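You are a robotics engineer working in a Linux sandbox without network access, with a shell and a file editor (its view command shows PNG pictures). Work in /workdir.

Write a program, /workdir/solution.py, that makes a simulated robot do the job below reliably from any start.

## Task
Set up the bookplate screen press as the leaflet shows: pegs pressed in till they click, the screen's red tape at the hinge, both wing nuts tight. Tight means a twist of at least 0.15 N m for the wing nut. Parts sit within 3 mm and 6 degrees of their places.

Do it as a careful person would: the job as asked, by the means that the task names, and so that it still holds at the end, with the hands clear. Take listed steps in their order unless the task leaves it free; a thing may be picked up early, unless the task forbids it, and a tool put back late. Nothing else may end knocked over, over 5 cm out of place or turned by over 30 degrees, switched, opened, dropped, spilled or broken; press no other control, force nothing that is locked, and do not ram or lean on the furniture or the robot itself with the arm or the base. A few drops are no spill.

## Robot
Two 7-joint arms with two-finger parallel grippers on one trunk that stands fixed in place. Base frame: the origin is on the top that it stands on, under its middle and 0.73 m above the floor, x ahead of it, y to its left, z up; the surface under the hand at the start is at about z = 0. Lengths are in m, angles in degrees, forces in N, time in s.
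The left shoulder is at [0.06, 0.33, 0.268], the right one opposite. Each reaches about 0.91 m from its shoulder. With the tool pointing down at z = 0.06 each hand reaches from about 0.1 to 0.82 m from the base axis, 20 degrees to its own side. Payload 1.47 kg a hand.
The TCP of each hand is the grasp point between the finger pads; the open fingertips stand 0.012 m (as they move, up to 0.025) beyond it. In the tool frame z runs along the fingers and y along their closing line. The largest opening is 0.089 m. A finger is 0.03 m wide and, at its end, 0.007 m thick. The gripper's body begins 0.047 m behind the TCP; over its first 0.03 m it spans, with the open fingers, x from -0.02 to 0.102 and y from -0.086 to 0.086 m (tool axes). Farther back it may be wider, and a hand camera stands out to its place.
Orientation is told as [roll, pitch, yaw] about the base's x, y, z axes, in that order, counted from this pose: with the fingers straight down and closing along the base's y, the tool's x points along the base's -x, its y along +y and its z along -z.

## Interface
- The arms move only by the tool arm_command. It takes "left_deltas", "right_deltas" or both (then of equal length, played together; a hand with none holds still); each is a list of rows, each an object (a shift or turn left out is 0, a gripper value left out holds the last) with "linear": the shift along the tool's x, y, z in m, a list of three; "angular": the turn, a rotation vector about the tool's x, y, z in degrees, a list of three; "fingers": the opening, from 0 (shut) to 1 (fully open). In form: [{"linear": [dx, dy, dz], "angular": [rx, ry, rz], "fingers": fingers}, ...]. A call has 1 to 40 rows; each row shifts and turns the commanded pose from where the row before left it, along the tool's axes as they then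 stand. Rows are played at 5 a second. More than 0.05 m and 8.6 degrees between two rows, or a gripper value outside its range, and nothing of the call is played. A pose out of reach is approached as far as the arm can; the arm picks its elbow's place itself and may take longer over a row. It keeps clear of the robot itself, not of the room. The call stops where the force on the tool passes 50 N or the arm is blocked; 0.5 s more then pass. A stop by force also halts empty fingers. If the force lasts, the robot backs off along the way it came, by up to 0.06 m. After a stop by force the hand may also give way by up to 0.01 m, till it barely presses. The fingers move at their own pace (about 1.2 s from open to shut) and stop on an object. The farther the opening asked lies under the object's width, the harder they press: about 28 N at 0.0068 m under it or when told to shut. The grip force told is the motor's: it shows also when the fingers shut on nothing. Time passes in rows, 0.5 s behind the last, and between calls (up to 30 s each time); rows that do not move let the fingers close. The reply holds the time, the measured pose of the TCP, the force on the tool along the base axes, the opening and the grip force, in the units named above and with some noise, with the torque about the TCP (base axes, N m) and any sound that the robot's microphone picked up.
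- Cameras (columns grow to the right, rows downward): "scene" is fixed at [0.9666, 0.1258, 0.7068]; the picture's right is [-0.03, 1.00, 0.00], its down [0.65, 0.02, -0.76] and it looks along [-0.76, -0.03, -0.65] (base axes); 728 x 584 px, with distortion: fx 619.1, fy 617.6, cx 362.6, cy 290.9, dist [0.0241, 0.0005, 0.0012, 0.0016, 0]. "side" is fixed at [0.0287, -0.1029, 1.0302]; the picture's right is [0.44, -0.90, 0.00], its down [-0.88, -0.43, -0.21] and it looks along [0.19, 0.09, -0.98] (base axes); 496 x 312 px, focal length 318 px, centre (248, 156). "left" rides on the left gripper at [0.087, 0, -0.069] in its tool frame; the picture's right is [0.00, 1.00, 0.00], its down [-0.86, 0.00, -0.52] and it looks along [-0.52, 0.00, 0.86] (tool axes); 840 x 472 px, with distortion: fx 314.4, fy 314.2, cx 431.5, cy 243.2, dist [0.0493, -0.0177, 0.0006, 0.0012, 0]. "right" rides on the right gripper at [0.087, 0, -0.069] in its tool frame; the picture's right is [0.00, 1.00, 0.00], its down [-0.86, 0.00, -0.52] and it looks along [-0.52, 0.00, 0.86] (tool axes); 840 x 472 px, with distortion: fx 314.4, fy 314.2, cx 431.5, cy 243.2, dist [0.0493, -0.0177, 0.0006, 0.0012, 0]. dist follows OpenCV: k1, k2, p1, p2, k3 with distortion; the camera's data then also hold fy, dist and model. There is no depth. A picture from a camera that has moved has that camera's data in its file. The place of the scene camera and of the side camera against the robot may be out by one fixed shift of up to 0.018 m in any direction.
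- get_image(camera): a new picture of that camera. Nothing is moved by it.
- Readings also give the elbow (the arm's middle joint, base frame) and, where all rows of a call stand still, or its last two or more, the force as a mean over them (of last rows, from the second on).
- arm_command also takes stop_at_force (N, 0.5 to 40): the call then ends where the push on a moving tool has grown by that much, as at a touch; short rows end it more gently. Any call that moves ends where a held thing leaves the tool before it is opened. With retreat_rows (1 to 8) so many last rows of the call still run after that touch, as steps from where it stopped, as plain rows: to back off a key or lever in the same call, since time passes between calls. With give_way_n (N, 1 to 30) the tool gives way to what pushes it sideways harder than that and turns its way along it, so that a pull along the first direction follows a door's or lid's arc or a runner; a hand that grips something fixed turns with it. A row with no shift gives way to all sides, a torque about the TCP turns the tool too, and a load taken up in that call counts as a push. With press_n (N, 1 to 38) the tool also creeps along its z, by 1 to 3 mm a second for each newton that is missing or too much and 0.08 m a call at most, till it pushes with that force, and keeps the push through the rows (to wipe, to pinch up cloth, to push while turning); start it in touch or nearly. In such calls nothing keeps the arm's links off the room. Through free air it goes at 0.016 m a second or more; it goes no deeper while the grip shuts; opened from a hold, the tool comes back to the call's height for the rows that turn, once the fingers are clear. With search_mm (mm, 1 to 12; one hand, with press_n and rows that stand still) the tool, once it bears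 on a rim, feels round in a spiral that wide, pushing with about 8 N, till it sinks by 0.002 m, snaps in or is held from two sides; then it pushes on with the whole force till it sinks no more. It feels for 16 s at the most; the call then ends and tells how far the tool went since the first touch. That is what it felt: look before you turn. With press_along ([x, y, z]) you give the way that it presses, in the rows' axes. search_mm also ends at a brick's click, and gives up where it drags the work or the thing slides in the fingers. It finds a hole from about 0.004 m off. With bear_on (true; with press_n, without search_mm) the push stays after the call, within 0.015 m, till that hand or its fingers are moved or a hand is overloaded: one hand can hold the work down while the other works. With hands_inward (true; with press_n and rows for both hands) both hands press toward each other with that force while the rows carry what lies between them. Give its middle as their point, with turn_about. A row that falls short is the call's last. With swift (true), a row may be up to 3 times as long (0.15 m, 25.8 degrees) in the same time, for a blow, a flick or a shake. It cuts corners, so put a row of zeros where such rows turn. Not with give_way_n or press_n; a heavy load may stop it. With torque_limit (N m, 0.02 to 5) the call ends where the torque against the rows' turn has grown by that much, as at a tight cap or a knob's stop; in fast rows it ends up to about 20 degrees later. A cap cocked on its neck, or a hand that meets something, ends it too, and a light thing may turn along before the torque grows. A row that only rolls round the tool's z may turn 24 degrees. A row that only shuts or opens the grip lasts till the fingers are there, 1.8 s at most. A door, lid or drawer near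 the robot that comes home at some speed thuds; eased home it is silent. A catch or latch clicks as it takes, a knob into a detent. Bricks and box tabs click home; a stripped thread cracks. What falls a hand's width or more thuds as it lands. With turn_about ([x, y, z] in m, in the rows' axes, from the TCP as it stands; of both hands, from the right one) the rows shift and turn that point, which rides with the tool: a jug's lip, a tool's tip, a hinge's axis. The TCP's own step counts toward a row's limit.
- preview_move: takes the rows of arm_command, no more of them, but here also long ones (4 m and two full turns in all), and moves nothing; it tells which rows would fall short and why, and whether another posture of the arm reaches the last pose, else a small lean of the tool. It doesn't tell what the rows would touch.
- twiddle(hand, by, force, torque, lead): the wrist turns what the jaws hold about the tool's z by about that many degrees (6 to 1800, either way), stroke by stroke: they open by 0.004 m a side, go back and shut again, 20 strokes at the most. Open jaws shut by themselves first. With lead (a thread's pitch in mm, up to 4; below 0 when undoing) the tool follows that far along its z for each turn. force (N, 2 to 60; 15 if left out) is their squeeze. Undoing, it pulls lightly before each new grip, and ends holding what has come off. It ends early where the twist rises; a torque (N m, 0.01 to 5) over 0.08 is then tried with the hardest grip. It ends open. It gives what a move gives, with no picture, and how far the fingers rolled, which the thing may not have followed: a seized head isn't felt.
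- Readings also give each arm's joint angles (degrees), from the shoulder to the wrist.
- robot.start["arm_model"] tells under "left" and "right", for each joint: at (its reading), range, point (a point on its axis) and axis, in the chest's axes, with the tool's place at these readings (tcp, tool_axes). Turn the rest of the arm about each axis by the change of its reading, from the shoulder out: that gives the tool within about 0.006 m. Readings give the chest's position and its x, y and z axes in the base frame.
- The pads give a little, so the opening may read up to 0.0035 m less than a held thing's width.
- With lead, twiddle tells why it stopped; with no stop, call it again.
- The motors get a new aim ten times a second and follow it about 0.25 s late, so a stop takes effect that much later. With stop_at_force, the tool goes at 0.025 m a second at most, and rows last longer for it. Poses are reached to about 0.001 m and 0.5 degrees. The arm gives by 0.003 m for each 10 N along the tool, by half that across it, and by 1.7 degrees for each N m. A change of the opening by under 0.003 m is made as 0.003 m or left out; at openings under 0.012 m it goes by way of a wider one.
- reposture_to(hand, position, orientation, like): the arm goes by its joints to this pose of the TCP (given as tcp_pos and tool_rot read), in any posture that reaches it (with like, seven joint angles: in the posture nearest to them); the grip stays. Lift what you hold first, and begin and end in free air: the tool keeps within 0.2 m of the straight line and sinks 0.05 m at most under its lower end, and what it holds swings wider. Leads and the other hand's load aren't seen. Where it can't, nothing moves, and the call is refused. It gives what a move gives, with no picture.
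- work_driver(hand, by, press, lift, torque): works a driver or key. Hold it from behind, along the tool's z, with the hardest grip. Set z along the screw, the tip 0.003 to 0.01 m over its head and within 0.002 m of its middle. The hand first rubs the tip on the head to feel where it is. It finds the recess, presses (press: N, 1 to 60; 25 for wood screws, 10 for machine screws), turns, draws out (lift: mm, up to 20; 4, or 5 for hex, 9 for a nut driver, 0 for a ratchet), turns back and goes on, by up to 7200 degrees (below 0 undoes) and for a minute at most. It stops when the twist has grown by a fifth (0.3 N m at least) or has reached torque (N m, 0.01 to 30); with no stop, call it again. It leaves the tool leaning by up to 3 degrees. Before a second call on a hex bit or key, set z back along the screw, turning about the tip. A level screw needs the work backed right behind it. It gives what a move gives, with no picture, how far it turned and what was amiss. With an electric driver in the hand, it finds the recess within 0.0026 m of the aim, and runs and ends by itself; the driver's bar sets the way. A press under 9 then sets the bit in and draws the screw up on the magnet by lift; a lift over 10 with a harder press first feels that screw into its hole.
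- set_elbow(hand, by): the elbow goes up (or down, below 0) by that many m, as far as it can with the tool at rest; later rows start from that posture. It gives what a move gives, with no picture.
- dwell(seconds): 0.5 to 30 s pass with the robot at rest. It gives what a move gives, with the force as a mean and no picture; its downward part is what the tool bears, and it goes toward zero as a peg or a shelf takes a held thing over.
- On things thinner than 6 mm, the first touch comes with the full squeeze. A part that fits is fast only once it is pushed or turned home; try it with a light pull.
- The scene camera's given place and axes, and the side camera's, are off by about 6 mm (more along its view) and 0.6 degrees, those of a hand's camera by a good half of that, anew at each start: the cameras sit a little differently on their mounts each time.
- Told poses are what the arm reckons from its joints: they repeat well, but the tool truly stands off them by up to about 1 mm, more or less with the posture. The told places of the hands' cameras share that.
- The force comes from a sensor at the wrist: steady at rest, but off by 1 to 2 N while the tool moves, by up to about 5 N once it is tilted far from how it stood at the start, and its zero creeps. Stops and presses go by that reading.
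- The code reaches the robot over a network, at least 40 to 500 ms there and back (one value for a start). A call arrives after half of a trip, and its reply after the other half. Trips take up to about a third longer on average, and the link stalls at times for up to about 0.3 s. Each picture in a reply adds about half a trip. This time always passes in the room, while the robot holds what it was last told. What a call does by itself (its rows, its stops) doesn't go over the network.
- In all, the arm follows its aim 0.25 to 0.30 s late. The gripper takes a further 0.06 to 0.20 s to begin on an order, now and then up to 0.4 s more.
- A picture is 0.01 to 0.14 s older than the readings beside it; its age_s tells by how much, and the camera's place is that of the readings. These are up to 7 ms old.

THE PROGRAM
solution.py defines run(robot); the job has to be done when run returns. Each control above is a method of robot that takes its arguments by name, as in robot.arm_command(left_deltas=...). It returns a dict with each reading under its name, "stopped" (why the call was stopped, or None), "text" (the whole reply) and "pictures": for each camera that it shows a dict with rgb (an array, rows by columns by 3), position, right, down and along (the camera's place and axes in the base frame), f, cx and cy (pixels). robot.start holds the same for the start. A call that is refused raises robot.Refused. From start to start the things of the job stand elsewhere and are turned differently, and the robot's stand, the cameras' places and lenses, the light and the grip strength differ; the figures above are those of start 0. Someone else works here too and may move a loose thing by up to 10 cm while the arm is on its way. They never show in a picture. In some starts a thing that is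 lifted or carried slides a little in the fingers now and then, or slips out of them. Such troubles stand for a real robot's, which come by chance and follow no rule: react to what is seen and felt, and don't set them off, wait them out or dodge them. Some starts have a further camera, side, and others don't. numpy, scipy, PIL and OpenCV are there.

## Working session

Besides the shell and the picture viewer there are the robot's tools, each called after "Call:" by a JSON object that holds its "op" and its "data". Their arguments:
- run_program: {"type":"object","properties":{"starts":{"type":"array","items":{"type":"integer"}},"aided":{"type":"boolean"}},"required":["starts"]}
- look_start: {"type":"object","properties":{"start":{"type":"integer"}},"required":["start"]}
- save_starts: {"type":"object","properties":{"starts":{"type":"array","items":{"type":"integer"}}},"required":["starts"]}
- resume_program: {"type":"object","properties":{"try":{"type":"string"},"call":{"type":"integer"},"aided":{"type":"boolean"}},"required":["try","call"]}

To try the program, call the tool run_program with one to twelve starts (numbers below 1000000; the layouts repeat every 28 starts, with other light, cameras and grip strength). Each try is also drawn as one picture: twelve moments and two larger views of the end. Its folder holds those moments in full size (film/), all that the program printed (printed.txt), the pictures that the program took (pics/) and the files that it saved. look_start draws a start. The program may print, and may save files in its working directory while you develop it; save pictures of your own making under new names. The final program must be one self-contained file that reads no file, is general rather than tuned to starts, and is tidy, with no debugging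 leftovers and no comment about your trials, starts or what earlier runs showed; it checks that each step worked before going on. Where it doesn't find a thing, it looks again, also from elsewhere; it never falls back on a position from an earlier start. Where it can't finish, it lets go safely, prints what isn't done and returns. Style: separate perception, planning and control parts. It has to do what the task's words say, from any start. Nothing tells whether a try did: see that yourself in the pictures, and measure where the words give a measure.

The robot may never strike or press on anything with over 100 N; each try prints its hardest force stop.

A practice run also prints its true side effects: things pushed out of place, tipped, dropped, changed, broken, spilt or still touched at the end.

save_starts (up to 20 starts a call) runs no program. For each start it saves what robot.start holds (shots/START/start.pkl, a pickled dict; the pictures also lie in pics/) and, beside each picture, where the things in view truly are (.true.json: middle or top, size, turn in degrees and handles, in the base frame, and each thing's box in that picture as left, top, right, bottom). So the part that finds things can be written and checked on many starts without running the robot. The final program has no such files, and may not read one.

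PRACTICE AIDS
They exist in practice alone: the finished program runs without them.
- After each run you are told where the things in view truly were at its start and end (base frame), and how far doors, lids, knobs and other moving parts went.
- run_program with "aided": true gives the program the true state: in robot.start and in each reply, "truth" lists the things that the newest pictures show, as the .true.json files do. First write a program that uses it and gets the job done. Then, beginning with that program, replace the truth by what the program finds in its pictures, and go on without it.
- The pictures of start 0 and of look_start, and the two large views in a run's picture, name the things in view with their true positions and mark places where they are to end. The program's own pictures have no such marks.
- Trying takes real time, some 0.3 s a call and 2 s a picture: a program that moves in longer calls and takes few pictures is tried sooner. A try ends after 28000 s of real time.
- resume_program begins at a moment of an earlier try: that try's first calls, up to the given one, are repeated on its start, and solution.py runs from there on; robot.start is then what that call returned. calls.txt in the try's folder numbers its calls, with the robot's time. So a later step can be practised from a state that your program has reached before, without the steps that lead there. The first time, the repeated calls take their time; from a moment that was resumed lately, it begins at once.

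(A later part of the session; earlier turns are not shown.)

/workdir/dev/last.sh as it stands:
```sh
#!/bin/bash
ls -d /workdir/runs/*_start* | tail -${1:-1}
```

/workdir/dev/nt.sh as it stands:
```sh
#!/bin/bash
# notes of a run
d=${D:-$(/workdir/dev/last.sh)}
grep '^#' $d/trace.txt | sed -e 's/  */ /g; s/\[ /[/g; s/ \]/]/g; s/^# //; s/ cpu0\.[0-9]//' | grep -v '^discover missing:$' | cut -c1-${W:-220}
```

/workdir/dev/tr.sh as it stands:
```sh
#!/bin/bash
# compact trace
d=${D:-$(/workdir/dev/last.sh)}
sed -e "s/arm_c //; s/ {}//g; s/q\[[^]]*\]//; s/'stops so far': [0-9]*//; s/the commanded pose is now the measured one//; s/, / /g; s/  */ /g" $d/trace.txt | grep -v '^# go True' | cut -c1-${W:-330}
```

Call:
{"op": "run_program", "data": {"starts": [29,116,117,118,119,120,121,122,123,124,125,126], "aided": true}}

```text
start 29: the program ran to its end; ended at 1908 s after 946 calls; force stops 0; side effects: sp jaw0 is still touched; picture: runs/026_start29/film.png
truly, at the start (base frame, m): teal platen middle [0.153, 0.223, 0.006], turned 94.0 degrees; bookplate screen middle [0.422, 0.391, 0.01], turned 7.0 degrees; red clamp jaw middle [0.128, 0.414, 0.005], turned -113.0 degrees; white spacer middle [0.206, -0.181, 0.005], turned 143.0 degrees; red clamp jaw middle [0.126, 0.026, 0.005], turned 31.0 degrees; white spacer middle [0.231, -0.076, 0.005], turned 1.0 degrees; small squeegee middle [0.448, -0.324, 0.026], turned 97.0 degrees; yellow register peg middle [0.345, -0.085, 0.016], turned -89.0 degrees; yellow register peg middle [0.128, -0.116, 0.007], turned -27.0 degrees; yellow register peg middle [0.346, -0.173, 0.016], turned -89.0 degrees; black rest peg middle [0.182, 0.014, 0.008], turned 13.0 degrees; black rest peg middle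 [0.077, -0.062, 0.008], turned -28.0 degrees; wing nut middle [0.446, -0.142, 0.007], turned -128.0 degrees; wing nut middle [0.527, -0.17, 0.007], turned 68.0 degrees; hinge bar middle [0.427, 0.08, 0.034], turned to -0.0 degrees (shut 0.0, open 70.0); screen press board middle [0.356, 0.07, 0.02], turned -90.0 degrees
truly, at the end (base frame, m): teal platen middle [0.335, 0.079, 0.026], turned 90.0 degrees; bookplate screen middle [0.334, 0.081, 0.045], turned -90.0 degrees; red clamp jaw middle [0.078, 0.404, 0.005], turned -117.0 degrees; white spacer middle [0.206, -0.181, 0.005], turned 143.0 degrees; red clamp jaw middle [0.42, 0.135, 0.048], turned -90.0 degrees; white spacer middle [0.231, -0.076, 0.005], turned 1.0 degrees; small squeegee middle [0.448, -0.324, 0.026], turned 97.0 degrees; yellow register peg middle [0.372, 0.105, 0.023], turned 91.0 degrees; yellow register peg middle [0.335, 0.134, 0.022], turned -12.0 degrees; black rest peg middle [0.27, 0.148, 0.023], turned 133.0 degrees; black rest peg middle [0.27, 0.012, 0.023], turned 101.0 degrees; wing nut middle [0.446, -0.142, 0.007], turned -128.0 degrees; wing nut middle [0.527, -0.17, 0.007], turned 68.0 degrees; jaw rest middle [0.257, 0.3, 0.013], turned -90.0 degrees; screen press board middle [0.356, 0.07, 0.02], turned -90.0 degrees
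truly, parts that move: hinge bar turns from 0 (shut) to 70 (open) degrees: -0 at the start, -0 to -0 on the way, -0 at the end
eft hand fell short (None)
parking the left hand: the left hand fell short (None)
clearing the left hand: the left hand fell short (None)
clearing the left hand: the left hand fell short (None)
clearing the left hand: the left hand fell short (None)
parking the left hand: the left hand fell short (None)
clearing the left hand: the left hand fell short (None)
clearing the left hand: the left hand fell short (None)
clearing the left hand: the left hand fell short (None)
parking the left hand: the left hand fell short (None)
clearing the left hand: the left hand fell short (None)
clearing the left hand: the left hand fell short (None)
clearing the left hand: the left hand fell short (None)
parking the left hand: the left hand fell short (None)
clearing the left hand: the left hand fell short (None)
clearing the left hand: the left hand fell short (None)
clearing the left hand: the left hand fell short (None)
parking the left hand: the left hand fell short (None)
clearing the left hand: the left hand fell short (None)
clearing the left hand: the left hand fell short (None)
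clearing the left hand: the left hand fell short (None)
parking the left hand: the left hand fell short (None)
clearing the left hand: the left hand fell short (None)
clearing the left hand: the left hand fell short (None)
clearing the left hand: the left hand fell short (None)
parking the left hand: the left hand fell short (None)
clearing the left hand: the left hand fell short (None)
clearing the left hand: the left hand fell short (None)
clearing the left hand: the left hand fell short (None)
parking the left hand: the left hand fell short (None)
clearing the left hand: the left hand fell short (None)
clearing the left hand: the left hand fell short (None)
clearing the left hand: the left hand fell short (None)
parking the left hand: the left hand fell short (None)
clearing the left hand: the left hand fell short (None)
clearing the left hand: the left hand fell short (None)
clearing the left hand: the left hand fell short (None)
parking the left hand: the left hand fell short (None)
clearing the left hand: the left hand fell short (None)
clearing the left hand: the left hand fell short (None)
clearing the left hand: the left hand fell short (None)
parking the left hand: the left hand fell short (None)
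clearing the left hand: the left hand fell short (None)
clearing the left hand: the left hand fell short (None)
clearing the left hand: the left hand fell short (None)
real 2473s cpu 325s

start 116: the program ran to its end; ended at 4247 s after 3390 calls; force stops 0; side effects: none; picture: runs/026_start116/film.png
truly, at the start (base frame, m): teal platen middle [0.175, 0.209, 0.006], turned 88.0 degrees; bookplate screen middle [0.402, 0.042, 0.01], turned 173.0 degrees; red clamp jaw middle [0.282, 0.245, 0.005], turned -153.0 degrees; white spacer middle [0.399, -0.506, 0.005], turned 164.0 degrees; red clamp jaw middle [0.128, -0.188, 0.005], turned 101.0 degrees; white spacer middle [0.192, -0.403, 0.005], turned -11.0 degrees; small squeegee middle [0.19, -0.493, 0.008], turned 142.0 degrees; yellow register peg middle [0.308, -0.342, 0.016], turned -88.0 degrees; yellow register peg middle [0.31, -0.386, 0.016], turned -88.0 degrees; yellow register peg middle [0.432, -0.463, 0.007], turned 163.0 degrees; black rest peg middle [0.263, -0.366, 0.016], turned -88.0 degrees; black rest peg middle [0.265, -0.41, 0.016], turned -88.0 degrees; wing nut middle [0.466, -0.416, 0.007], turned -146.0 degrees; wing nut middle [0.631, -0.382, 0.007], turned -13.0 degrees; hinge bar middle [0.427, -0.17, 0.034], turned to -0.0 degrees (shut 0.0, open 70.0); leaflet middle [0.621, -0.122, 0.133], turned -89.0 degrees
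truly, at the end (base frame, m): bookplate screen middle [0.333, -0.17, 0.044], turned -90.0 degrees; red clamp jaw middle [0.421, -0.115, 0.048], turned -90.0 degrees; white spacer middle [0.425, -0.114, 0.067], turned -31.0 degrees; red clamp jaw middle [0.419, -0.225, 0.048], turned -90.0 degrees; white spacer middle [0.409, 0.031, 0.005], turned -43.0 degrees; small squeegee middle [0.19, -0.493, 0.008], turned 142.0 degrees; black rest peg middle [0.27, -0.102, 0.022], turned 78.0 degrees; black rest peg middle [0.27, -0.238, 0.022], turned -39.0 degrees; wing nut middle [0.466, -0.416, 0.007], turned -146.0 degrees; wing nut middle [0.631, -0.382, 0.007], turned -13.0 degrees; peg rack middle [0.303, -0.41, 0.011], turned -88.0 degrees; screen press board middle [0.356, -0.18, 0.02], turned -90.0 degrees
truly, parts that move: hinge bar turns from 0 (shut) to 70 (open) degrees: -0 at the start, -0 to -0 on the way, -0 at the end
yellow peg 1: the yellow peg did not show clearly
yellow peg 1: the peg did not click
spacer 2: no spacer could be picked up
spacer 2: no spacer could be picked up
spacer 2: no spacer could be picked up
spacer 2: no spacer could be picked up
spacer 2: no spacer could be picked up
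spacer 2: no spacer could be picked up
spacer 2: no spacer could be picked up
spacer 2: no spacer could be picked up
spacer 2: no spacer could be picked up
spacer 2: no spacer could be picked up
spacer 2: no spacer could be picked up
spacer 2: no spacer could be picked up
GAVE UP spacer 2
real 4376s cpu 297s

start 117: the program ran to its end; ended at 1678 s after 994 calls; force stops 0; side effects: sp squeegee is still touched; picture: runs/026_start117/film.png
truly, at the start (base frame, m): teal platen middle [0.196, 0.444, 0.006], turned 127.0 degrees; bookplate screen middle [0.4, 0.254, 0.01], turned -99.0 degrees; red clamp jaw middle [0.224, 0.228, 0.02], turned -134.0 degrees; white spacer middle [0.504, 0.055, 0.005], turned 8.0 degrees; red clamp jaw middle [0.191, -0.021, 0.005], turned -39.0 degrees; white spacer middle [0.501, 0.017, 0.005], turned 141.0 degrees; small squeegee middle [0.124, -0.201, 0.026], turned -52.0 degrees; yellow register peg middle [0.35, -0.179, 0.016], turned -92.0 degrees; yellow register peg middle [0.349, -0.223, 0.016], turned -92.0 degrees; yellow register peg middle [0.347, -0.267, 0.016], turned -92.0 degrees; black rest peg middle [0.225, -0.182, 0.008], turned 23.0 degrees; black rest peg middle [0.302, -0.243, 0.016], turned -92.0 degrees; wing nut middle [0.446, -0.153, 0.007], turned -114.0 degrees; wing nut middle [0.495, -0.248, 0.007], turned -90.0 degrees; hinge bar middle [0.427, 0.03, 0.034], turned to -0.0 degrees (shut 0.0, open 70.0); peg rack middle [0.34, -0.246, 0.011], turned -92.0 degrees
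truly, at the end (base frame, m): teal platen middle [0.335, 0.03, 0.026], turned -90.0 degrees; bookplate screen middle [0.335, 0.03, 0.044], turned -90.0 degrees; red clamp jaw middle [0.42, 0.086, 0.048], turned -94.0 degrees; white spacer middle [0.425, -0.025, 0.067], turned 41.0 degrees; red clamp jaw middle [0.42, -0.025, 0.048], turned -91.0 degrees; white spacer middle [0.426, 0.085, 0.067], turned -70.0 degrees; small squeegee middle [0.202, 0.503, 0.224], turned -170.0 degrees; black rest peg middle [0.27, -0.038, 0.022], turned 111.0 degrees; wing nut middle [0.425, 0.085, 0.081], turned -153.0 degrees; wing nut middle [0.425, -0.025, 0.081], turned 4.0 degrees; jaw rest middle [0.225, 0.22, 0.013], turned -95.0 degrees; peg rack middle [0.34, -0.246, 0.011], turned -92.0 degrees
truly, parts that move: hinge bar turns from 0 (shut) to 70 (open) degrees: -0 at the start, -0 to 0.3 on the way, 0.2 at the end
d: there is no clear way for the left hand
squeegee: there is no clear way for the left hand
clearing the left hand: there is no clear way for the left hand
clearing the left hand: there is no clear way for the left hand
clearing the left hand: there is no clear way for the left hand
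squeegee: there is no clear way for the left hand
clearing the left hand: there is no clear way for the left hand
clearing the left hand: there is no clear way for the left hand
clearing the left hand: there is no clear way for the left hand
squeegee: there is no clear way for the left hand
clearing the left hand: there is no clear way for the left hand
clearing the left hand: there is no clear way for the left hand
clearing the left hand: there is no clear way for the left hand
squeegee: there is no clear way for the left hand
clearing the left hand: there is no clear way for the left hand
clearing the left hand: there is no clear way for the left hand
clearing the left hand: there is no clear way for the left hand
squeegee: there is no clear way for the left hand
clearing the left hand: there is no clear way for the left hand
clearing the left hand: there is no clear way for the left hand
clearing the left hand: there is no clear way for the left hand
squeegee: there is no clear way for the left hand
clearing the left hand: there is no clear way for the left hand
clearing the left hand: there is no clear way for the left hand
clearing the left hand: there is no clear way for the left hand
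squeegee: there is no clear way for the left hand
clearing the left hand: there is no clear way for the left hand
clearing the left hand: there is no clear way for the left hand
clearing the left hand: there is no clear way for the left hand
squeegee: there is no clear way for the left hand
clearing the left hand: there is no clear way for the left hand
clearing the left hand: there is no clear way for the left hand
clearing the left hand: there is no clear way for the left hand
squeegee: there is no clear way for the left hand
clearing the left hand: there is no clear way for the left hand
clearing the left hand: there is no clear way for the left hand
clearing the left hand: there is no clear way for the left hand
squeegee: there is no clear way for the left hand
clearing the left hand: there is no clear way for the left hand
clearing the left hand: there is no clear way for the left hand
clearing the left hand: there is no clear way for the left hand
GAVE UP squeegee
real 2783s cpu 309s

start 118: the program ran to its end; ended at 3462 s after 2909 calls; force stops 0; side effects: none; picture: runs/026_start118/film.png
truly, at the start (base frame, m): teal platen middle [0.088, 0.19, 0.006], turned -83.0 degrees; bookplate screen middle [0.418, 0.102, 0.01], turned -99.0 degrees; red clamp jaw middle [0.161, -0.001, 0.005], turned 147.0 degrees; white spacer middle [0.259, -0.578, 0.005], turned -134.0 degrees; red clamp jaw middle [0.276, 0.119, 0.008], turned -66.0 degrees; white spacer middle [0.15, -0.133, 0.005], turned -167.0 degrees; small squeegee middle [0.422, -0.477, 0.026], turned 141.0 degrees; yellow register peg middle [0.28, -0.338, 0.016], turned -85.0 degrees; yellow register peg middle [0.399, -0.378, 0.007], turned -52.0 degrees; yellow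 register peg middle [0.287, -0.425, 0.016], turned -85.0 degrees; black rest peg middle [0.236, -0.363, 0.016], turned -85.0 degrees; black rest peg middle [0.239, -0.407, 0.016], turned -85.0 degrees; wing nut middle [0.449, -0.367, 0.007], turned -1.0 degrees; wing nut middle [0.53, -0.432, 0.007], turned -1.0 degrees; hinge bar middle [0.427, -0.17, 0.034], turned to -0.0 degrees (shut 0.0, open 70.0); leaflet middle [0.629, -0.17, 0.133], turned -90.0 degrees
truly, at the end (base frame, m): teal platen middle [0.335, -0.17, 0.026], turned -90.0 degrees; bookplate screen middle [0.334, -0.17, 0.045], turned -90.0 degrees; red clamp jaw middle [0.419, -0.224, 0.048], turned -91.0 degrees; white spacer middle [0.458, 0.078, 0.005], turned -55.0 degrees; red clamp jaw middle [0.42, -0.115, 0.048], turned -90.0 degrees; white spacer middle [0.425, -0.114, 0.067], turned -167.0 degrees; small squeegee middle [0.422, -0.477, 0.026], turned 141.0 degrees; black rest peg middle [0.27, -0.102, 0.022], turned -89.0 degrees; wing nut middle [0.449, -0.367, 0.007], turned -1.0 degrees; wing nut middle [0.53, -0.432, 0.007], turned -1.0 degrees; peg rack middle [0.277, -0.406, 0.011], turned -85.0 degrees; screen press board middle [0.356, -0.18, 0.02], turned -90.0 degrees
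truly, parts that move: hinge bar turns from 0 (shut) to 70 (open) degrees: -0 at the start, -0 to -0 on the way, -0 at the end
jaw 1: the fingers did not close on the jaw
spacer 2: no spacer could be picked up
spacer 2: the left hand fell short (stopped in row 34 (left hand): the held thing left the tool; the commanded pose is now the measured one)
spacer 2: no spacer could be picked up
spacer 2: the left hand fell short (stopped in row 7 (left hand): the held thing left the tool; the commanded pose is now the measured one)
spacer 2: no spacer could be picked up
spacer 2: no spacer could be picked up
spacer 2: no spacer could be picked up
spacer 2: no spacer could be picked up
spacer 2: no spacer could be picked up
spacer 2: no spacer could be picked up
spacer 2: the left hand fell short (stopped in row 3 (left hand): the held thing left the tool; the commanded pose is now the measured one)
spacer 2: no spacer could be picked up
GAVE UP spacer 2
real 3738s cpu 237s

start 119: the program ran to its end; ended at 2412 s after 1297 calls; force stops 0; side effects: none; picture: runs/026_start119/film.png
truly, at the start (base frame, m): teal platen middle [0.121, 0.514, 0.006], turned -60.0 degrees; bookplate screen middle [0.405, 0.432, 0.01], turned 96.0 degrees; red clamp jaw middle [0.385, 0.272, 0.005], turned 75.0 degrees; white spacer middle [0.473, -0.024, 0.005], turned -95.0 degrees; red clamp jaw middle [0.147, 0.268, 0.005], turned 17.0 degrees; white spacer middle [0.6, -0.122, 0.005], turned 106.0 degrees; small squeegee middle [0.467, -0.181, 0.026], turned -110.0 degrees; yellow register peg middle [0.326, -0.051, 0.016], turned -91.0 degrees; yellow register peg middle [0.325, -0.095, 0.016], turned -91.0 degrees; yellow register peg middle [0.325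, -0.139, 0.016], turned -91.0 degrees; black rest peg middle [0.145, -0.079, 0.008], turned 175.0 degrees; black rest peg middle [0.196, -0.012, 0.008], turned 166.0 degrees; wing nut middle [0.449, -0.064, 0.01], turned -88.0 degrees; wing nut middle [0.521, -0.12, 0.007], turned 60.0 degrees; hinge bar middle [0.427, 0.13, 0.034], turned to -0.0 degrees (shut 0.0, open 70.0); leaflet middle [0.625, 0.132, 0.133], turned -92.0 degrees
truly, at the end (base frame, m): teal platen middle [0.335, 0.129, 0.026], turned -90.0 degrees; bookplate screen middle [0.335, 0.13, 0.045], turned -90.0 degrees; red clamp jaw middle [0.421, 0.185, 0.048], turned -91.0 degrees; white spacer middle [0.425, 0.185, 0.067], turned -37.0 degrees; red clamp jaw middle [0.421, 0.075, 0.048], turned -90.0 degrees; white spacer middle [0.268, -0.077, 0.019], turned -75.0 degrees; small squeegee middle [0.467, -0.181, 0.026], turned -110.0 degrees; black rest peg middle [0.27, 0.062, 0.023], turned -177.0 degrees; wing nut middle [0.449, -0.064, 0.01], turned -88.0 degrees; wing nut middle [0.525, -0.117, 0.007], turned -28.0 degrees; jaw rest middle [0.257, 0.35, 0.013], turned -90.0 degrees
truly, parts that move: hinge bar turns from 0 (shut) to 70 (open) degrees: -0 at the start, -0 to -0 on the way, -0 at the end
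black peg 2: the left hand fell short (stopped in row 1 (left hand): the held thing left the tool; the commanded pose is now the measured one)
spacer 2: the right hand fell short (stopped in row 14 (right hand): the held thing left the tool; the commanded pose is now the measured one)
spacer 2: there is no clear way for the right hand
spacer 2: the right hand fell short (None)
spacer 2: the right hand fell short (None)
spacer 2: the right hand fell short (None)
spacer 2: the right hand fell short (None)
spacer 2: the fingers did not close on the wing nut
spacer 2: the right hand fell short (None)
spacer 2: the spacer lies where no hand can get at it
spacer 2: the spacer lies where no hand can get at it
spacer 2: the spacer lies where no hand can get at it
spacer 2: the spacer lies where no hand can get at it
GAVE UP spacer 2
real 2670s cpu 275s

start 120: the program ran to its end; ended at 1541 s after 1123 calls; force stops 0; side effects: none; picture: runs/026_start120/film.png
truly, at the start (base frame, m): teal platen middle [0.279, 0.604, 0.006], turned -22.0 degrees; bookplate screen middle [0.375, 0.398, 0.01], turned -84.0 degrees; red clamp jaw middle [0.101, 0.57, 0.005], turned -38.0 degrees; white spacer middle [0.401, -0.197, 0.005], turned -93.0 degrees; red clamp jaw middle [0.249, 0.325, 0.005], turned 110.0 degrees; white spacer middle [0.458, 0.204, 0.005], turned -78.0 degrees; small squeegee middle [0.081, -0.015, 0.026], turned 11.0 degrees; yellow register peg middle [0.306, -0.006, 0.016], turned -105.0 degrees; yellow register peg middle [0.295, -0.048, 0.016], turned -105.0 degrees; yellow register peg middle [0.19, -0.216, 0.007], turned -164.0 degrees; black rest peg middle [0.256, -0.015, 0.016], turned -105.0 degrees; black rest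 peg middle [0.15, -0.118, 0.008], turned -81.0 degrees; wing nut middle [0.442, 0.014, 0.007], turned -165.0 degrees; wing nut middle [0.405, -0.068, 0.007], turned -80.0 degrees; hinge bar middle [0.377, 0.18, 0.034], turned to -0.0 degrees (shut 0.0, open 70.0); leaflet middle [0.583, 0.154, 0.133], turned -89.0 degrees
truly, at the end (base frame, m): teal platen middle [0.285, 0.18, 0.026], turned -90.0 degrees; bookplate screen middle [0.284, 0.18, 0.044], turned -90.0 degrees; red clamp jaw middle [0.369, 0.125, 0.048], turned -91.0 degrees; white spacer middle [0.374, 0.235, 0.067], turned 75.0 degrees; red clamp jaw middle [0.369, 0.236, 0.048], turned -93.0 degrees; white spacer middle [0.375, 0.124, 0.067], turned -100.0 degrees; small squeegee middle [0.274, 0.07, 0.046], turned -90.0 degrees; yellow register peg middle [0.285, 0.234, 0.022], turned -80.0 degrees; black rest peg middle [0.22, 0.248, 0.022], turned -101.0 degrees; black rest peg middle [0.22, 0.112, 0.022], turned 124.0 degrees; wing nut middle [0.375, 0.125, 0.081], turned 45.0 degrees; wing nut middle [0.375, 0.235, 0.081], turned -154.0 degrees; jaw rest middle [0.207, 0.4, 0.013], turned -90.0 degrees; screen press board middle [0.306, 0.17, 0.02], turned -90.0 degrees; hinge bar middle [0.376, 0.18, 0.034], turned to 0.2 degrees (shut 0.0, open 70.0)
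truly, parts that move: hinge bar turns from 0 (shut) to 70 (open) degrees: -0 at the start, -0 to 0.3 on the way, 0.2 at the end
black peg 2: there is no clear way for the left hand
black peg 2: there is no clear way for the left hand
real 2278s cpu 112s

start 121: the program ran to its end; ended at 3087 s after 2069 calls; force stops 0; side effects: none; picture: runs/026_start121/film.png
truly, at the start (base frame, m): teal platen middle [0.209, 0.547, 0.006], turned -170.0 degrees; bookplate screen middle [0.385, 0.385, 0.01], turned -95.0 degrees; red clamp jaw middle [0.09, 0.211, 0.005], turned 35.0 degrees; white spacer middle [0.374, -0.274, 0.005], turned -43.0 degrees; red clamp jaw middle [0.182, 0.116, 0.005], turned -111.0 degrees; white spacer middle [0.545, -0.191, 0.005], turned -61.0 degrees; small squeegee middle [0.176, -0.15, 0.026], turned 0.0 degrees; yellow register peg middle [0.305, -0.059, 0.016], turned -90.0 degrees; yellow register peg middle [0.408, -0.114, 0.007], turned 143.0 degrees; yellow register peg middle [0.466, -0.159, 0.007], turned 4.0 degrees; black rest peg middle [0.259, -0.081, 0.016], turned -90.0 degrees; black rest peg middle [0.259, -0.125, 0.016], turned -90.0 degrees; wing nut middle [0.439, -0.047, 0.007], turned -42.0 degrees; wing nut middle [0.591, -0.106, 0.007], turned -63.0 degrees; hinge bar middle [0.427, 0.13, 0.034], turned to -0.0 degrees (shut 0.0, open 70.0); leaflet middle [0.609, 0.153, 0.133], turned -91.0 degrees
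truly, at the end (base frame, m): teal platen middle [0.335, 0.129, 0.026], turned 90.0 degrees; bookplate screen middle [0.334, 0.131, 0.045], turned -91.0 degrees; red clamp jaw middle [0.42, 0.075, 0.049], turned -91.0 degrees; white spacer middle [0.425, 0.074, 0.067], turned 140.0 degrees; red clamp jaw middle [0.42, 0.186, 0.049], turned -94.0 degrees; white spacer middle [0.425, 0.185, 0.067], turned 35.0 degrees; small squeegee middle [0.176, -0.15, 0.026], turned 0.0 degrees; wing nut middle [0.426, 0.185, 0.082], turned -140.0 degrees; wing nut middle [0.58, -0.095, 0.007], turned -145.0 degrees; jaw rest middle [0.257, 0.35, 0.013], turned -90.0 degrees
truly, parts that move: hinge bar turns from 0 (shut) to 70 (open) degrees: -0 at the start, -0 to 0.5 on the way, 0.5 at the end
jaw 2: there is no clear way for the right hand
clearing the right hand: there is no clear way for the right hand
clearing the right hand: there is no clear way for the right hand
spacer 2: the spacer cannot be seated as it is held
wing nut 2: the fingers did not close on the wing nut
wing nut 2: there is no clear way for the right hand
wing nut 2: no wing nut could be picked up
wing nut 2: no wing nut could be picked up
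wing nut 2: no wing nut could be picked up
wing nut 2: no wing nut could be picked up
wing nut 2: no wing nut could be picked up
wing nut 2: there is no clear way for the left hand
wing nut 2: there is no clear way for the right hand
wing nut 2: there is no clear way for the left hand
wing nut 2: there is no clear way for the left hand
wing nut 2: there is no clear way for the right hand
GAVE UP wing nut 2
real 3533s cpu 467s

start 122: the program ran to its end; ended at 1561 s after 1123 calls; force stops 0; side effects: none; picture: runs/026_start122/film.png
truly, at the start (base frame, m): teal platen middle [0.196, 0.561, 0.006], turned -146.0 degrees; bookplate screen middle [0.367, 0.444, 0.01], turned -89.0 degrees; red clamp jaw middle [0.13, 0.422, 0.005], turned -25.0 degrees; white spacer middle [0.255, -0.192, 0.005], turned 132.0 degrees; red clamp jaw middle [0.15, 0.25, 0.005], turned 165.0 degrees; white spacer middle [0.361, -0.123, 0.005], turned -159.0 degrees; small squeegee middle [0.305, -0.252, 0.026], turned -8.0 degrees; yellow register peg middle [0.281, -0.01, 0.007], turned 76.0 degrees; yellow register peg middle [0.299, -0.066, 0.007], turned 9.0 degrees; yellow register peg middle [0.289, -0.107, 0.007], turned 62.0 degrees; black rest peg middle [0.114, -0.042, 0.016], turned -86.0 degrees; black rest peg middle [0.117, -0.086, 0.016], turned -86.0 degrees; wing nut middle [0.403, -0.02, 0.007], turned 67.0 degrees; wing nut middle [0.466, -0.09, 0.007], turned -98.0 degrees; leaflet middle [0.571, 0.201, 0.133], turned -92.0 degrees; hinge bar middle [0.377, 0.18, 0.034], turned to -0.0 degrees (shut 0.0, open 70.0)
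truly, at the end (base frame, m): teal platen middle [0.284, 0.179, 0.026], turned 90.0 degrees; bookplate screen middle [0.284, 0.18, 0.045], turned -90.0 degrees; red clamp jaw middle [0.369, 0.125, 0.048], turned -94.0 degrees; white spacer middle [0.374, 0.234, 0.067], turned -60.0 degrees; red clamp jaw middle [0.37, 0.235, 0.048], turned -93.0 degrees; white spacer middle [0.374, 0.125, 0.067], turned -45.0 degrees; small squeegee middle [0.274, 0.069, 0.046], turned -90.0 degrees; black rest peg middle [0.219, 0.112, 0.023], turned -85.0 degrees; black rest peg middle [0.22, 0.248, 0.023], turned -98.0 degrees; wing nut middle [0.375, 0.124, 0.081], turned -112.0 degrees; wing nut middle [0.375, 0.234, 0.081], turned -110.0 degrees; jaw rest middle [0.207, 0.4, 0.013], turned -90.0 degrees; screen press board middle [0.305, 0.169, 0.02], turned -90.0 degrees; hinge bar middle [0.376, 0.179, 0.034], turned to 0.4 degrees (shut 0.0, open 70.0)
truly, parts that move: hinge bar turns from 0 (shut) to 70 (open) degrees: -0 at the start, -0 to 0.5 on the way, 0.4 at the end
real 2334s cpu 110s

start 123: the program ran to its end; ended at 1387 s after 1001 calls; force stops 0; side effects: none; picture: runs/026_start123/film.png
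truly, at the start (base frame, m): teal platen middle [0.191, 0.398, 0.006], turned -72.0 degrees; bookplate screen middle [0.406, 0.353, 0.01], turned 67.0 degrees; red clamp jaw middle [0.094, 0.206, 0.005], turned -45.0 degrees; white spacer middle [0.485, -0.363, 0.005], turned 100.0 degrees; red clamp jaw middle [0.126, 0.128, 0.005], turned 56.0 degrees; white spacer middle [0.194, -0.094, 0.005], turned 42.0 degrees; small squeegee middle [0.501, -0.088, 0.026], turned 8.0 degrees; yellow register peg middle [0.369, -0.175, 0.016], turned -109.0 degrees; yellow register peg middle [0.354, -0.216, 0.016], turned -109.0 degrees; yellow register peg middle [0.34, -0.258, 0.016], turned -109.0 degrees; black rest peg middle [0.1, -0.156, 0.008], turned 60.0 degrees; black rest peg middle [0.303, -0.222, 0.016], turned -109.0 degrees; wing nut middle [0.477, -0.178, 0.01], turned -91.0 degrees; wing nut middle [0.459, -0.267, 0.007], turned 116.0 degrees; peg rack middle [0.339, -0.236, 0.011], turned -109.0 degrees; hinge bar middle [0.427, 0.03, 0.034], turned to -0.0 degrees (shut 0.0, open 70.0)
truly, at the end (base frame, m): teal platen middle [0.335, 0.03, 0.026], turned -90.0 degrees; bookplate screen middle [0.334, 0.031, 0.045], turned -90.0 degrees; red clamp jaw middle [0.42, -0.024, 0.049], turned -91.0 degrees; white spacer middle [0.424, -0.024, 0.067], turned -74.0 degrees; red clamp jaw middle [0.419, 0.085, 0.049], turned -89.0 degrees; white spacer middle [0.424, 0.085, 0.067], turned -153.0 degrees; small squeegee middle [0.325, -0.079, 0.046], turned -90.0 degrees; yellow register peg middle [0.334, 0.084, 0.022], turned -20.0 degrees; yellow register peg middle [0.371, 0.006, 0.022], turned -109.0 degrees; yellow register peg middle [0.371, 0.056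, 0.023], turned 72.0 degrees; black rest peg middle [0.27, -0.038, 0.022], turned 17.0 degrees; black rest peg middle [0.269, 0.098, 0.023], turned -107.0 degrees; wing nut middle [0.425, -0.024, 0.081], turned -33.0 degrees; wing nut middle [0.424, 0.086, 0.082], turned -137.0 degrees; jaw rest middle [0.257, 0.25, 0.013], turned -90.0 degrees; peg rack middle [0.339, -0.236, 0.011], turned -109.0 degrees
truly, parts that move: hinge bar turns from 0 (shut) to 70 (open) degrees: -0 at the start, -0 to 0.4 on the way, 0.4 at the end
spacer 2: the spacer cannot be seated as it is held
spacer 2: the spacer cannot be seated as it is held
spacer 2: the spacer cannot be seated as it is held
real 2122s cpu 80s

start 124: the program ran to its end; ended at 1642 s after 968 calls; force stops 0; side effects: none; picture: runs/026_start124/film.png
truly, at the start (base frame, m): teal platen middle [0.34, 0.504, 0.006], turned -114.0 degrees; bookplate screen middle [0.406, 0.259, 0.01], turned -92.0 degrees; red clamp jaw middle [0.16, 0.016, 0.005], turned -71.0 degrees; red clamp jaw middle [0.198, 0.148, 0.005], turned -163.0 degrees; white spacer middle [0.47, -0.124, 0.005], turned 8.0 degrees; small squeegee middle [0.523, -0.251, 0.026], turned 84.0 degrees; yellow register peg middle [0.335, -0.139, 0.016], turned -94.0 degrees; yellow register peg middle [0.331, -0.183, 0.016], turned -94.0 degrees; yellow register peg middle [0.328, -0.227, 0.016], turned -94.0 degrees; black rest peg middle [0.166, -0.169, 0.008], turned 87.0 degrees; black rest peg middle [0.12, -0.096, 0.008], turned -99.0 degrees; wing nut middle [0.518, -0.111, 0.01], turned -66.0 degrees; wing nut middle [0.498, -0.198, 0.007], turned 142.0 degrees; peg rack middle [0.322, -0.206, 0.011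], turned -94.0 degrees; leaflet middle [0.619, 0.142, 0.133], turned -86.0 degrees; hinge bar middle [0.427, 0.03, 0.034], turned to -0.0 degrees (shut 0.0, open 70.0)
truly, at the end (base frame, m): teal platen middle [0.334, 0.03, 0.026], turned 90.0 degrees; bookplate screen middle [0.334, 0.03, 0.045], turned -90.0 degrees; red clamp jaw middle [0.419, -0.024, 0.049], turned -90.0 degrees; white spacer middle [0.425, -0.025, 0.067], turned 72.0 degrees; red clamp jaw middle [0.419, 0.087, 0.048], turned -93.0 degrees; white spacer middle [0.424, 0.086, 0.067], turned 38.0 degrees; small squeegee middle [0.523, -0.251, 0.026], turned 84.0 degrees; black rest peg middle [0.269, 0.098, 0.022], turned 91.0 degrees; wing nut middle [0.424, 0.086, 0.081], turned -112.0 degrees; wing nut middle [0.541, -0.208, 0.007], turned 111.0 degrees; jaw rest middle [0.257, 0.25, 0.013], turned -90.0 degrees; peg rack middle [0.322, -0.206, 0.011], turned -94.0 degrees
truly, parts that move: hinge bar turns from 0 (shut) to 70 (open) degrees: -0 at the start, -0 to 0.3 on the way, 0.3 at the end; seventeenth drying leaf turns from 0 (shut) to 50 (open) degrees: -0 at the start, -0 to -0 on the way, -0 at the end; eighteenth drying leaf turns from 0 (shut) to 50 (open) degrees: -0 at the start, -0 to -0 on the way, -0 at the end
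black peg 1: the fingers did not close on the black peg
wing nut 2: the right hand fell short (stopped in row 1 (right hand): the held thing left the tool; the commanded pose is now the measured one)
wing nut 2: the right hand fell short (None)
wing nut 2: the right hand fell short (None)
wing nut 2: the wing nut lies where no hand can get at it
wing nut 2: the wing nut lies where no hand can get at it
wing nut 2: the wing nut lies where no hand can get at it
wing nut 2: the wing nut lies where no hand can get at it
wing nut 2: the wing nut lies where no hand can get at it
wing nut 2: the wing nut lies where no hand can get at it
wing nut 2: the wing nut lies where no hand can get at it
wing nut 2: the wing nut lies where no hand can get at it
wing nut 2: the wing nut lies where no hand can get at it
GAVE UP wing nut 2
real 2233s cpu 202s

start 125: the program ran to its end; ended at 2050 s after 1288 calls; force stops 0; side effects: none; picture: runs/026_start125/film.png
truly, at the start (base frame, m): teal platen middle [0.09, 0.466, 0.006], turned 151.0 degrees; bookplate screen middle [0.347, 0.432, 0.01], turned -79.0 degrees; red clamp jaw middle [0.232, 0.57, 0.005], turned -11.0 degrees; white spacer middle [0.528, -0.147, 0.005], turned 118.0 degrees; red clamp jaw middle [0.295, 0.614, 0.005], turned -156.0 degrees; white spacer middle [0.411, -0.124, 0.005], turned -1.0 degrees; small squeegee middle [0.493, -0.136, 0.01], turned -54.0 degrees; yellow register peg middle [0.273, -0.019, 0.016], turned -98.0 degrees; yellow register peg middle [0.266, -0.062, 0.016], turned -98.0 degrees; yellow register peg middle [0.26, -0.106, 0.016], turned -98.0 degrees; black rest peg middle [0.114, 0.03, 0.008], turned 8.0 degrees; black rest peg middle [0.072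, -0.043, 0.008], turned 83.0 degrees; wing nut middle [0.41, 0.003, 0.007], turned 46.0 degrees; wing nut middle [0.421, -0.066, 0.007], turned -161.0 degrees; hinge bar middle [0.377, 0.18, 0.034], turned to -0.0 degrees (shut 0.0, open 70.0); leaflet middle [0.569, 0.16, 0.133], turned -89.0 degrees
truly, at the end (base frame, m): bookplate screen middle [0.285, 0.18, 0.045], turned -90.0 degrees; red clamp jaw middle [0.37, 0.125, 0.048], turned -92.0 degrees; white spacer middle [0.375, 0.125, 0.067], turned 127.0 degrees; red clamp jaw middle [0.37, 0.236, 0.048], turned -93.0 degrees; white spacer middle [0.374, 0.235, 0.067], turned 74.0 degrees; small squeegee middle [0.275, 0.07, 0.046], turned -90.0 degrees; yellow register peg middle [0.322, 0.155, 0.022], turned 79.0 degrees; black rest peg middle [0.22, 0.248, 0.022], turned 102.0 degrees; black rest peg middle [0.22, 0.112, 0.022], turned 127.0 degrees; wing nut middle [0.375, 0.235, 0.081], turned -109.0 degrees; wing nut middle [0.375, 0.125, 0.081], turned 14.0 degrees; jaw rest middle [0.207, 0.4, 0.013], turned -90.0 degrees; screen press board middle [0.306, 0.17, 0.02], turned -90.0 degrees; hinge bar middle [0.376, 0.18, 0.034], turned to 0.2 degrees (shut 0.0, open 70.0)
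truly, parts that move: hinge bar turns from 0 (shut) to 70 (open) degrees: -0 at the start, -0 to 0.3 on the way, 0.2 at the end
black peg 1: the right hand fell short (None)
black peg 2: there is no clear way for the left hand
black peg 2: there is no clear way for the left hand
black peg 2: the left hand fell short (None)
platen: the left hand fell short (stopped in row 4 (left hand): the held thing left the tool; the commanded pose is now the measured one)
squeegee: the left hand fell short (stopped in row 5 (left hand): the held thing left the tool; the commanded pose is now the measured one)
squeegee: the left hand fell short (stopped in row 5 (left hand): the held thing left the tool; the commanded pose is now the measured one)
squeegee: the left hand fell short (None)
real 2696s cpu 175s

start 126: the program ran to its end; ended at 936 s after 582 calls; force stops 0; side effects: none; picture: runs/026_start126/film.png
truly, at the start (base frame, m): teal platen middle [0.359, 0.576, 0.006], turned -45.0 degrees; bookplate screen middle [0.395, 0.398, 0.01], turned -97.0 degrees; red clamp jaw middle [0.196, 0.495, 0.005], turned 85.0 degrees; white spacer middle [0.529, -0.162, 0.005], turned -17.0 degrees; red clamp jaw middle [0.157, 0.285, 0.005], turned 155.0 degrees; white spacer middle [0.411, -0.184, 0.005], turned -147.0 degrees; small squeegee middle [0.263, -0.191, 0.026], turned -81.0 degrees; yellow register peg middle [0.295, 0.013, 0.016], turned -92.0 degrees; yellow register peg middle [0.293, -0.031, 0.016], turned -92.0 degrees; yellow register peg middle [0.292, -0.075, 0.016], turned -92.0 degrees; black rest peg middle [0.159, 0.041, 0.008], turned 20.0 degrees; black rest peg middle [0.246, -0.051, 0.016], turned -92.0 degrees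; wing nut middle [0.443, 0.017, 0.007], turned 3.0 degrees; wing nut middle [0.451, -0.093, 0.007], turned -161.0 degrees; hinge bar middle [0.427, 0.18, 0.034], turned to -0.0 degrees (shut 0.0, open 70.0); screen press board middle [0.356, 0.17, 0.02], turned -90.0 degrees
truly, at the end (base frame, m): teal platen middle [0.335, 0.18, 0.026], turned -90.0 degrees; bookplate screen middle [0.334, 0.18, 0.045], turned -90.0 degrees; red clamp jaw middle [0.419, 0.235, 0.048], turned -90.0 degrees; white spacer middle [0.529, -0.162, 0.005], turned -17.0 degrees; red clamp jaw middle [0.157, 0.285, 0.005], turned 155.0 degrees; white spacer middle [0.411, -0.184, 0.005], turned -147.0 degrees; small squeegee middle [0.263, -0.191, 0.026], turned -81.0 degrees; black rest peg middle [0.27, 0.248, 0.022], turned -94.0 degrees; wing nut middle [0.443, 0.017, 0.007], turned 3.0 degrees; wing nut middle [0.451, -0.093, 0.007], turned -161.0 degrees; jaw rest middle [0.257, 0.4, 0.013], turned -90.0 degrees
truly, parts that move: hinge bar turns from 0 (shut) to 70 (open) degrees: -0 at the start, -0 to -0 on the way, -0 at the end
jaw 2: the fingers touched something on their way to the jaw
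jaw 2: the fingers touched something on their way to the jaw
jaw 2: the fingers touched something on their way to the jaw
jaw 2: the fingers touched something on their way to the jaw
jaw 2: the fingers touched something on their way to the jaw
jaw 2: the fingers touched something on their way to the jaw
jaw 2: the fingers touched something on their way to the jaw
jaw 2: the fingers touched something on their way to the jaw
jaw 2: the fingers touched something on their way to the jaw
jaw 2: the fingers touched something on their way to the jaw
jaw 2: the fingers touched something on their way to the jaw
jaw 2: the fingers touched something on their way to the jaw
GAVE UP jaw 2
real 1228s cpu 158s
```

```bash
cd /workdir
D=runs/026_start116 dev/nt.sh | sed -n '/STEP 1 /,/STEP 2 /p' | cut -c1-150;  D=runs/026_start116 dev/nt.sh | sed -n '/STEP 11/,$p' | head -14 | cut -c1-150; echo; D=runs/026_start123 dev/nt.sh | sed -n '/STEP 11/,/STATE 11/p' | grep -E 'PICK|PRINT'
```

```text
STEP 1 yellow peg 1
PICK yellow peg [431.1 -462.7 7.] right cost0.2 slant0 open20
remeasure yellow peg True [-0.3 -0.4 0.5][-0. 0.4 -0.] sc0.98>1.10 TRUE d[-0.6 -0.1 -0.4] y163.0 t90
HANDOVER
fit_load yellow peg () [0. 0.5 0.4][-0. 0. -0.] TRUE d[-0.2 0.5 0.] y-67.0 t50
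fit_offered [-0.1 0.3 0.2][-1.2 0.5 -0.] TRUE d[0. 0.4 0.4] y-67.0 t50
fit_offered [-0.2 0.4 0.][0.7 -1. -0.1] TRUE d[0.1 0.3 0.2] y-67.0 t50
fit_offered [0. 0.5 0.1][1.3 -2.7 -0.2] TRUE d[-0. 0.3 0.3] y-67.0 t50
fit_load yellow peg (False,) [1. -0.2 -0.2][0.1 -4.3 0.] TRUE d[1.4 -0.1 0.1] y91.0 t3
measure_board [-0.1 0. 0.1][-0. 0. 0.] [457.1 -170. 1.] h0.1 s0.0 e0.78
lower limit5.0 above8.7 off[0.4 -0.] F[0.3 0.2 7.] click0
fit_load yellow peg (np.False_,) [-0.1 -0.1 -12.5][-0. -1.8 -0.] TRUE d[1.1 -0. -12.6] y91.0 t7
measure_board [-0.1 0. 0.9][-0. 0. -0.] [457. -169.9 0.9] h0.1 s0.0 e0.77
lower limit5.0 above-5.1 off[0. 0.3] F[0.8 -0.8 3.8] click0
lower limit40.0 above-5.1 off[0. 0.3] F[0.8 -0.8 3.8] click0
measure_board [0. 0.1 0.8][-0. 0. -0.] [457. -169.9 0.8] h0.1 s0.0 e0.82
inspect yellow peg True [0.8 0.7 8.9][-0.7 0.3 0.2] TRUE d[-0.2 0.7 0.6] y91.0 t4
measure_board [-0.1 -0.2 0.8][-0. 0.1 0.] [456.9 -170.1 0.8] h0.1 s0.1 e0.77
inspect yellow peg False [0.8 0.7 8.9][-0.7 0.3 0.2] TRUE d[-0.3 0.4 0.6] y91.0 t4
measure_board [0. -0. 0.8][-0. 0.1 -0.] [457. -170.1 0.8] h0.1 s0.1 e0.77
inspect yellow peg False [0.8 0.7 8.9][-0.7 0.3 0.2] TRUE d[-0.3 0.4 0.6] y91.0 t4
measure_board [0. 0.1 0.8][-0. 0. 0.] [457. -170. 0.8] h0.1 s0.0 e0.77
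inspect yellow peg True [0.9 0.7 8.3][-0.6 0.7 0.1] TRUE d[-0.1 0.5 -0.] y91.0 t4
PRINT yellow peg 1: the yellow peg did not show clearly
measure_board [-0.2 -0.3 1.][-0. 0. -0.] [456.8 -170.2 1.] h0.1 s0.0 e0.80
inspect yellow peg True [-0.6 0.7 3.8][-0.2 -0. 0.1] TRUE d[-1.8 0.3 -4.5] y91.0 t4
lower limit40.0 above-4.7 off[-1.2 1.4] F[-0.6 2.1 41.2] click0
PRINT yellow peg 1: the peg did not click
measure_board [0.1 0. 1.][-0. 0. -0.] [456.9 -170.2 1.] h0.1 s0.0 e0.81
inspect yellow peg True [0.7 0.2 1.9][-0.4 0.1 0.] TRUE d[0.6 -0.1 -1.4] y91.0 t4
lower limit40.0 above-1.9 off[-1.6 1.4] F[1.8 -3.8 19.5] click1
STATE 1 call 278
STEP 2 yellow peg 2
STEP 11 spacer 2
PICK spacer [191.6 -402.7 4.6] right cost1.0 slant30 open30
remeasure spacer True [0. -0.5 -0.2][-0.1 0.2 2.6] sc1.32>1.25 TRUE d[-0.4 -0.3 -0.6] y-11.0 t0
LAYDOWN
lower limit2.0 above-0.1 off[-0.4 0.5] F[0.3 1. 3.] click0
remeasure spacer True [0.9 0.4 0.1][0.1 0.1 0.7] sc0.00>1.26 TRUE d[0.2 -0.1 -0.2] y-41.0 t0
PICK spacer [384.2 55.9 4.8] right cost0.0 slant1 open30
remeasure spacer True [-0.5 -0.1 -0.2][0. -0.2 0.8] sc1.26>1.39 TRUE d[-0.4 0. -0.4] y-41.0 t0
LAYDOWN
lower limit2.0 above-0.4 off[0.4 0.2] F[-0.7 -1.1 5.3] click0
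remeasure spacer True [0.6 -0.2 0.2][0. -0.2 0.8] sc0.00>1.38 TRUE d[-0.5 -0.5 -0.3] y-160.0 t0
PICK spacer [433.5 55.5 4.7] left cost0.0 slant0 open30
remeasure spacer True [-0.4 0.1 0.4][-0. -0.2 -0.7] sc1.38>1.41 TRUE d[-0.1 -0.3 0.1] y-160.0 t0
LAYDOWN

PICK spacer [485.4 -362.3 5.1] right cost0.0 slant0 open30
PRINT spacer 2: the spacer cannot be seated as it is held
PICK spacer [357.8 201. 5.3] right cost0.0 slant0 open30
PRINT spacer 2: the spacer cannot be seated as it is held
PICK spacer [157.5 75.4 4.8] right cost0.0 slant0 open30
PRINT spacer 2: the spacer cannot be seated as it is held
PICK spacer [358.5 200.7 4.9] right cost0.0 slant1 open30
```

```bash
cd /workdir; for s in 29 126; do echo == $s; D=runs/026_start$s dev/tr.sh | sed -n '/STEP 9/,$p' | grep -v -E 'dwell|^# (disc|remea)' | head -24 | sed -e 's/ M\[[^]]*\]//; s/hand out of reach approached as far as the arm can//' | cut -c1-200; done; grep -h 'out of reach' runs/026_start*/trace.txt | grep -o "the arm would[^;]*\|joint[^;]*;\|': .[0-9]*: [a-z ]*;" | sort | uniq -c | sort -rn | head
```

```text
== 29
# STEP 9 jaw 2
# PICK jaw [127.1 413.9 5.1] left cost3.0 slant45 open73
670 1304.3 r 17 p[ 504.9 -294.1 241.2] r[-1.5 -10.1 -45.2] F[0.3 -0.2 0.5] w32.0/0.0 
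671 1307.7 r 12 p[ 277.8 -512.4 268.3] r[-0.8 -2.8 -86.9] F[0.5 -0.2 0.3] w32.0/0.1 
672 1309.3 set_e r 0 p[ 278.1 -512.3 268. ] r[-1.0 -2.8 -86.9] F[0.5 -0.2 0.6] w32.0/0.0 
673 1310.9 r 3 p[ 199.9 -519.1 260.2] r[0.0 0.0 -100.1] F[0.5 0.0 0.5] w32.0/0.1 
674 1312.2 set_e r 0 p[ 200.3 -519. 260.4] r[-0.1 -0.1 -100.0] F[0.6 -0.1 0.5] w32.0/0.1 
675 1316.8 l 17 p[164.9 429. 66.6] r[0.1 -45.0 -158.1] F[1.1 1.0 0.1] w28.3/0.1 
676 1318.8 l 1 p[164.7 429.2 66.1] r[0.2 -44.9 -158.2] F[0.9 0.8 0.0] w72.8/0.0 
678 PIC l #68
679 1323.7 l 1 p[165. 427.6 66. ] r[-0.1 -44.4 -159.0] F[0.8 0.9 0.1] w72.8/0.1 
680 1326.4 l 8 {'stop_at_force': 8.0} p[140.9 419.2 39.4] r[-0.1 -44.5 -159.0] F[1.0 0.8 0.0] w72.8/0.1 
681 1327.6 l 1 p[141.2 419.2 41.4] r[-0.1 -44.4 -159.0] F[0.9 0.9 0.3] w72.8/0.1 
682 1329.0 l 2 {'stop_at_force': 8.0} p[138.5 418.2 37.9] r[-0.1 -44.5 -159.0] F[0.9 0.8 0.1] w72.8/0.1 {'left ': "the arm would meet the robot's body; short by 0.003 m and 0.0 degrees)"}
# PRINT jaw 2: the fingers touched something on their way to the jaw
683 1331.8 l 9 {'stop_at_force': 8.0} p[168.2 429.2 70. ] r[-0.1 -44.5 -159.5] F[0.8 0.7 0.0] w72.8/0.1 
# PICK jaw [127.7 414. 5. ] left cost3.1 slant45 open53
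684 1340.0 l 5 p[168.6 406.6 66.5] r[-0.1 -45.3 170.4] F[0.8 0.8 -0.1] w72.8/0.2 
685 1341.2 l 1 p[168.2 407.5 66.5] r[-0.1 -45.2 170.6] F[0.8 0.8 0.1] w72.8/0.1 
686 1342.8 l 1 p[168.2 407.4 66.5] r[-0.1 -45.2 170.6] F[0.8 0.8 0.0] w52.8/0.2 
688 PIC l #69
689 1348.1 l 1 p[167.7 407.9 66.1] r[0.1 -45.1 171.6] F[0.5 1.0 -0.2] w52.8/0.1 
690 1350.5 l 8 {'stop_at_force': 8.0} p[151.7 410.6 50.3] r[0.2 -45.1 171.6] F[0.8 1.0 -0.2] w52.8/0.0 {'left ': "the arm would meet the robot's body; short by 0.005 m and 0.0 degrees)"}
# PRINT jaw 2: the fingers touched something on their way to the jaw
== 126
# STEP 9 jaw 2
# PICK jaw [156.1 284.4 5.3] left cost3.4 slant45 open53
482 716.8 l 11 p[193.1 195.9 116.4] r[-5.1 -31.0 111.6] F[-0.3 0.9 0.2] w32.0/0.0 
483 717.8 set_e l 0 p[193.5 195.8 116.6] r[-5.1 -31.0 111.7] F[-0.5 0.3 0.4] w32.0/0.0 
484 719.7 l 6 p[147.5 244. 67.1] r[0.1 -45.2 79.3] F[-1.3 0.2 0.3] w32.0/0.0 
485 720.9 l 1 p[147.7 244. 67.1] r[0.1 -45.1 79.4] F[-1.3 0.1 0.4] w52.9/0.1 
487 PIC l #48
488 724.8 l 1 p[147.6 244.1 67.1] r[-0.9 -45.0 80.6] F[-1.4 -0.1 0.3] w52.9/0.0 
489 725.8 l 8 {'stop_at_force': 8.0} p[148. 246.3 64.7] r[-0.9 -45.0 80.6] F[-1.4 0.3 0.1] w52.9/0.0 {'left ': "the arm would meet the robot's body; short by 0.005 m and 0.0 degrees)"}
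# PRINT jaw 2: the fingers touched something on their way to the jaw
490 728.3 l 9 {'stop_at_force': 8.0} p[142.3 214.8 97.2] r[-0.9 -45.0 80.6] F[-1.4 0.0 -0.1] w52.9/0.1 
# PICK jaw [156.6 284.3 5.5] left cost3.4 slant45 open65
491 734.6 l 2 p[160.7 243. 67.8] r[0.1 -45.1 95.4] F[-1.0 0.6 0.3] w52.9/0.1 
492 735.8 l 1 p[160.7 242.9 67.8] r[0.0 -45.1 95.3] F[-0.9 0.5 0.5] w64.8/0.0 
494 PIC l #49
495 739.9 l 1 p[159.5 244.8 68.1] r[-1.2 -44.4 95.6] F[-0.9 0.1 0.7] w64.8/0.1 
496 741.3 l 8 {'stop_at_force': 8.0} p[157.8 254.9 57. ] r[-1.2 -44.4 95.7] F[-1.2 0.2 0.4] w64.8/0.1 {'left ': "the arm would meet the robot's body; short by 0.003 m and 0.0 degrees)"}
# PRINT jaw 2: the fingers touched something on their way to the jaw
497 743.8 l 9 {'stop_at_force': 8.0} p[160.1 223.4 89.4] r[-1.2 -44.4 95.7] F[-0.8 0.4 0.4] w64.8/0.1 
# PICK jaw [156.6 284.9 5. ] left cost3.6 slant45 open73
498 749.8 l 2 p[171.1 246.3 66.8] r[0.0 -45.0 109.4] F[-0.6 0.5 0.9] w64.8/0.1 
499 751.1 l 1 p[171. 246.4 66.9] r[0.0 -44.9 109.3] F[-0.6 0.5 0.8] w72.8/0.1 
501 PIC l #50
502 755.1 l 1 p[171.4 245.3 66.5] r[0.1 -45.4 109.2] F[-0.6 0.9 0.7] w72.8/0.1 
    173 the arm would meet the robot's body
      1 ': '4: the arm would meet the other arm;
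      1 ': '3: the arm would meet the other arm;
      1 ': '2: the arm would meet the other arm;
      1 ': '1: the arm would meet the other arm;
```

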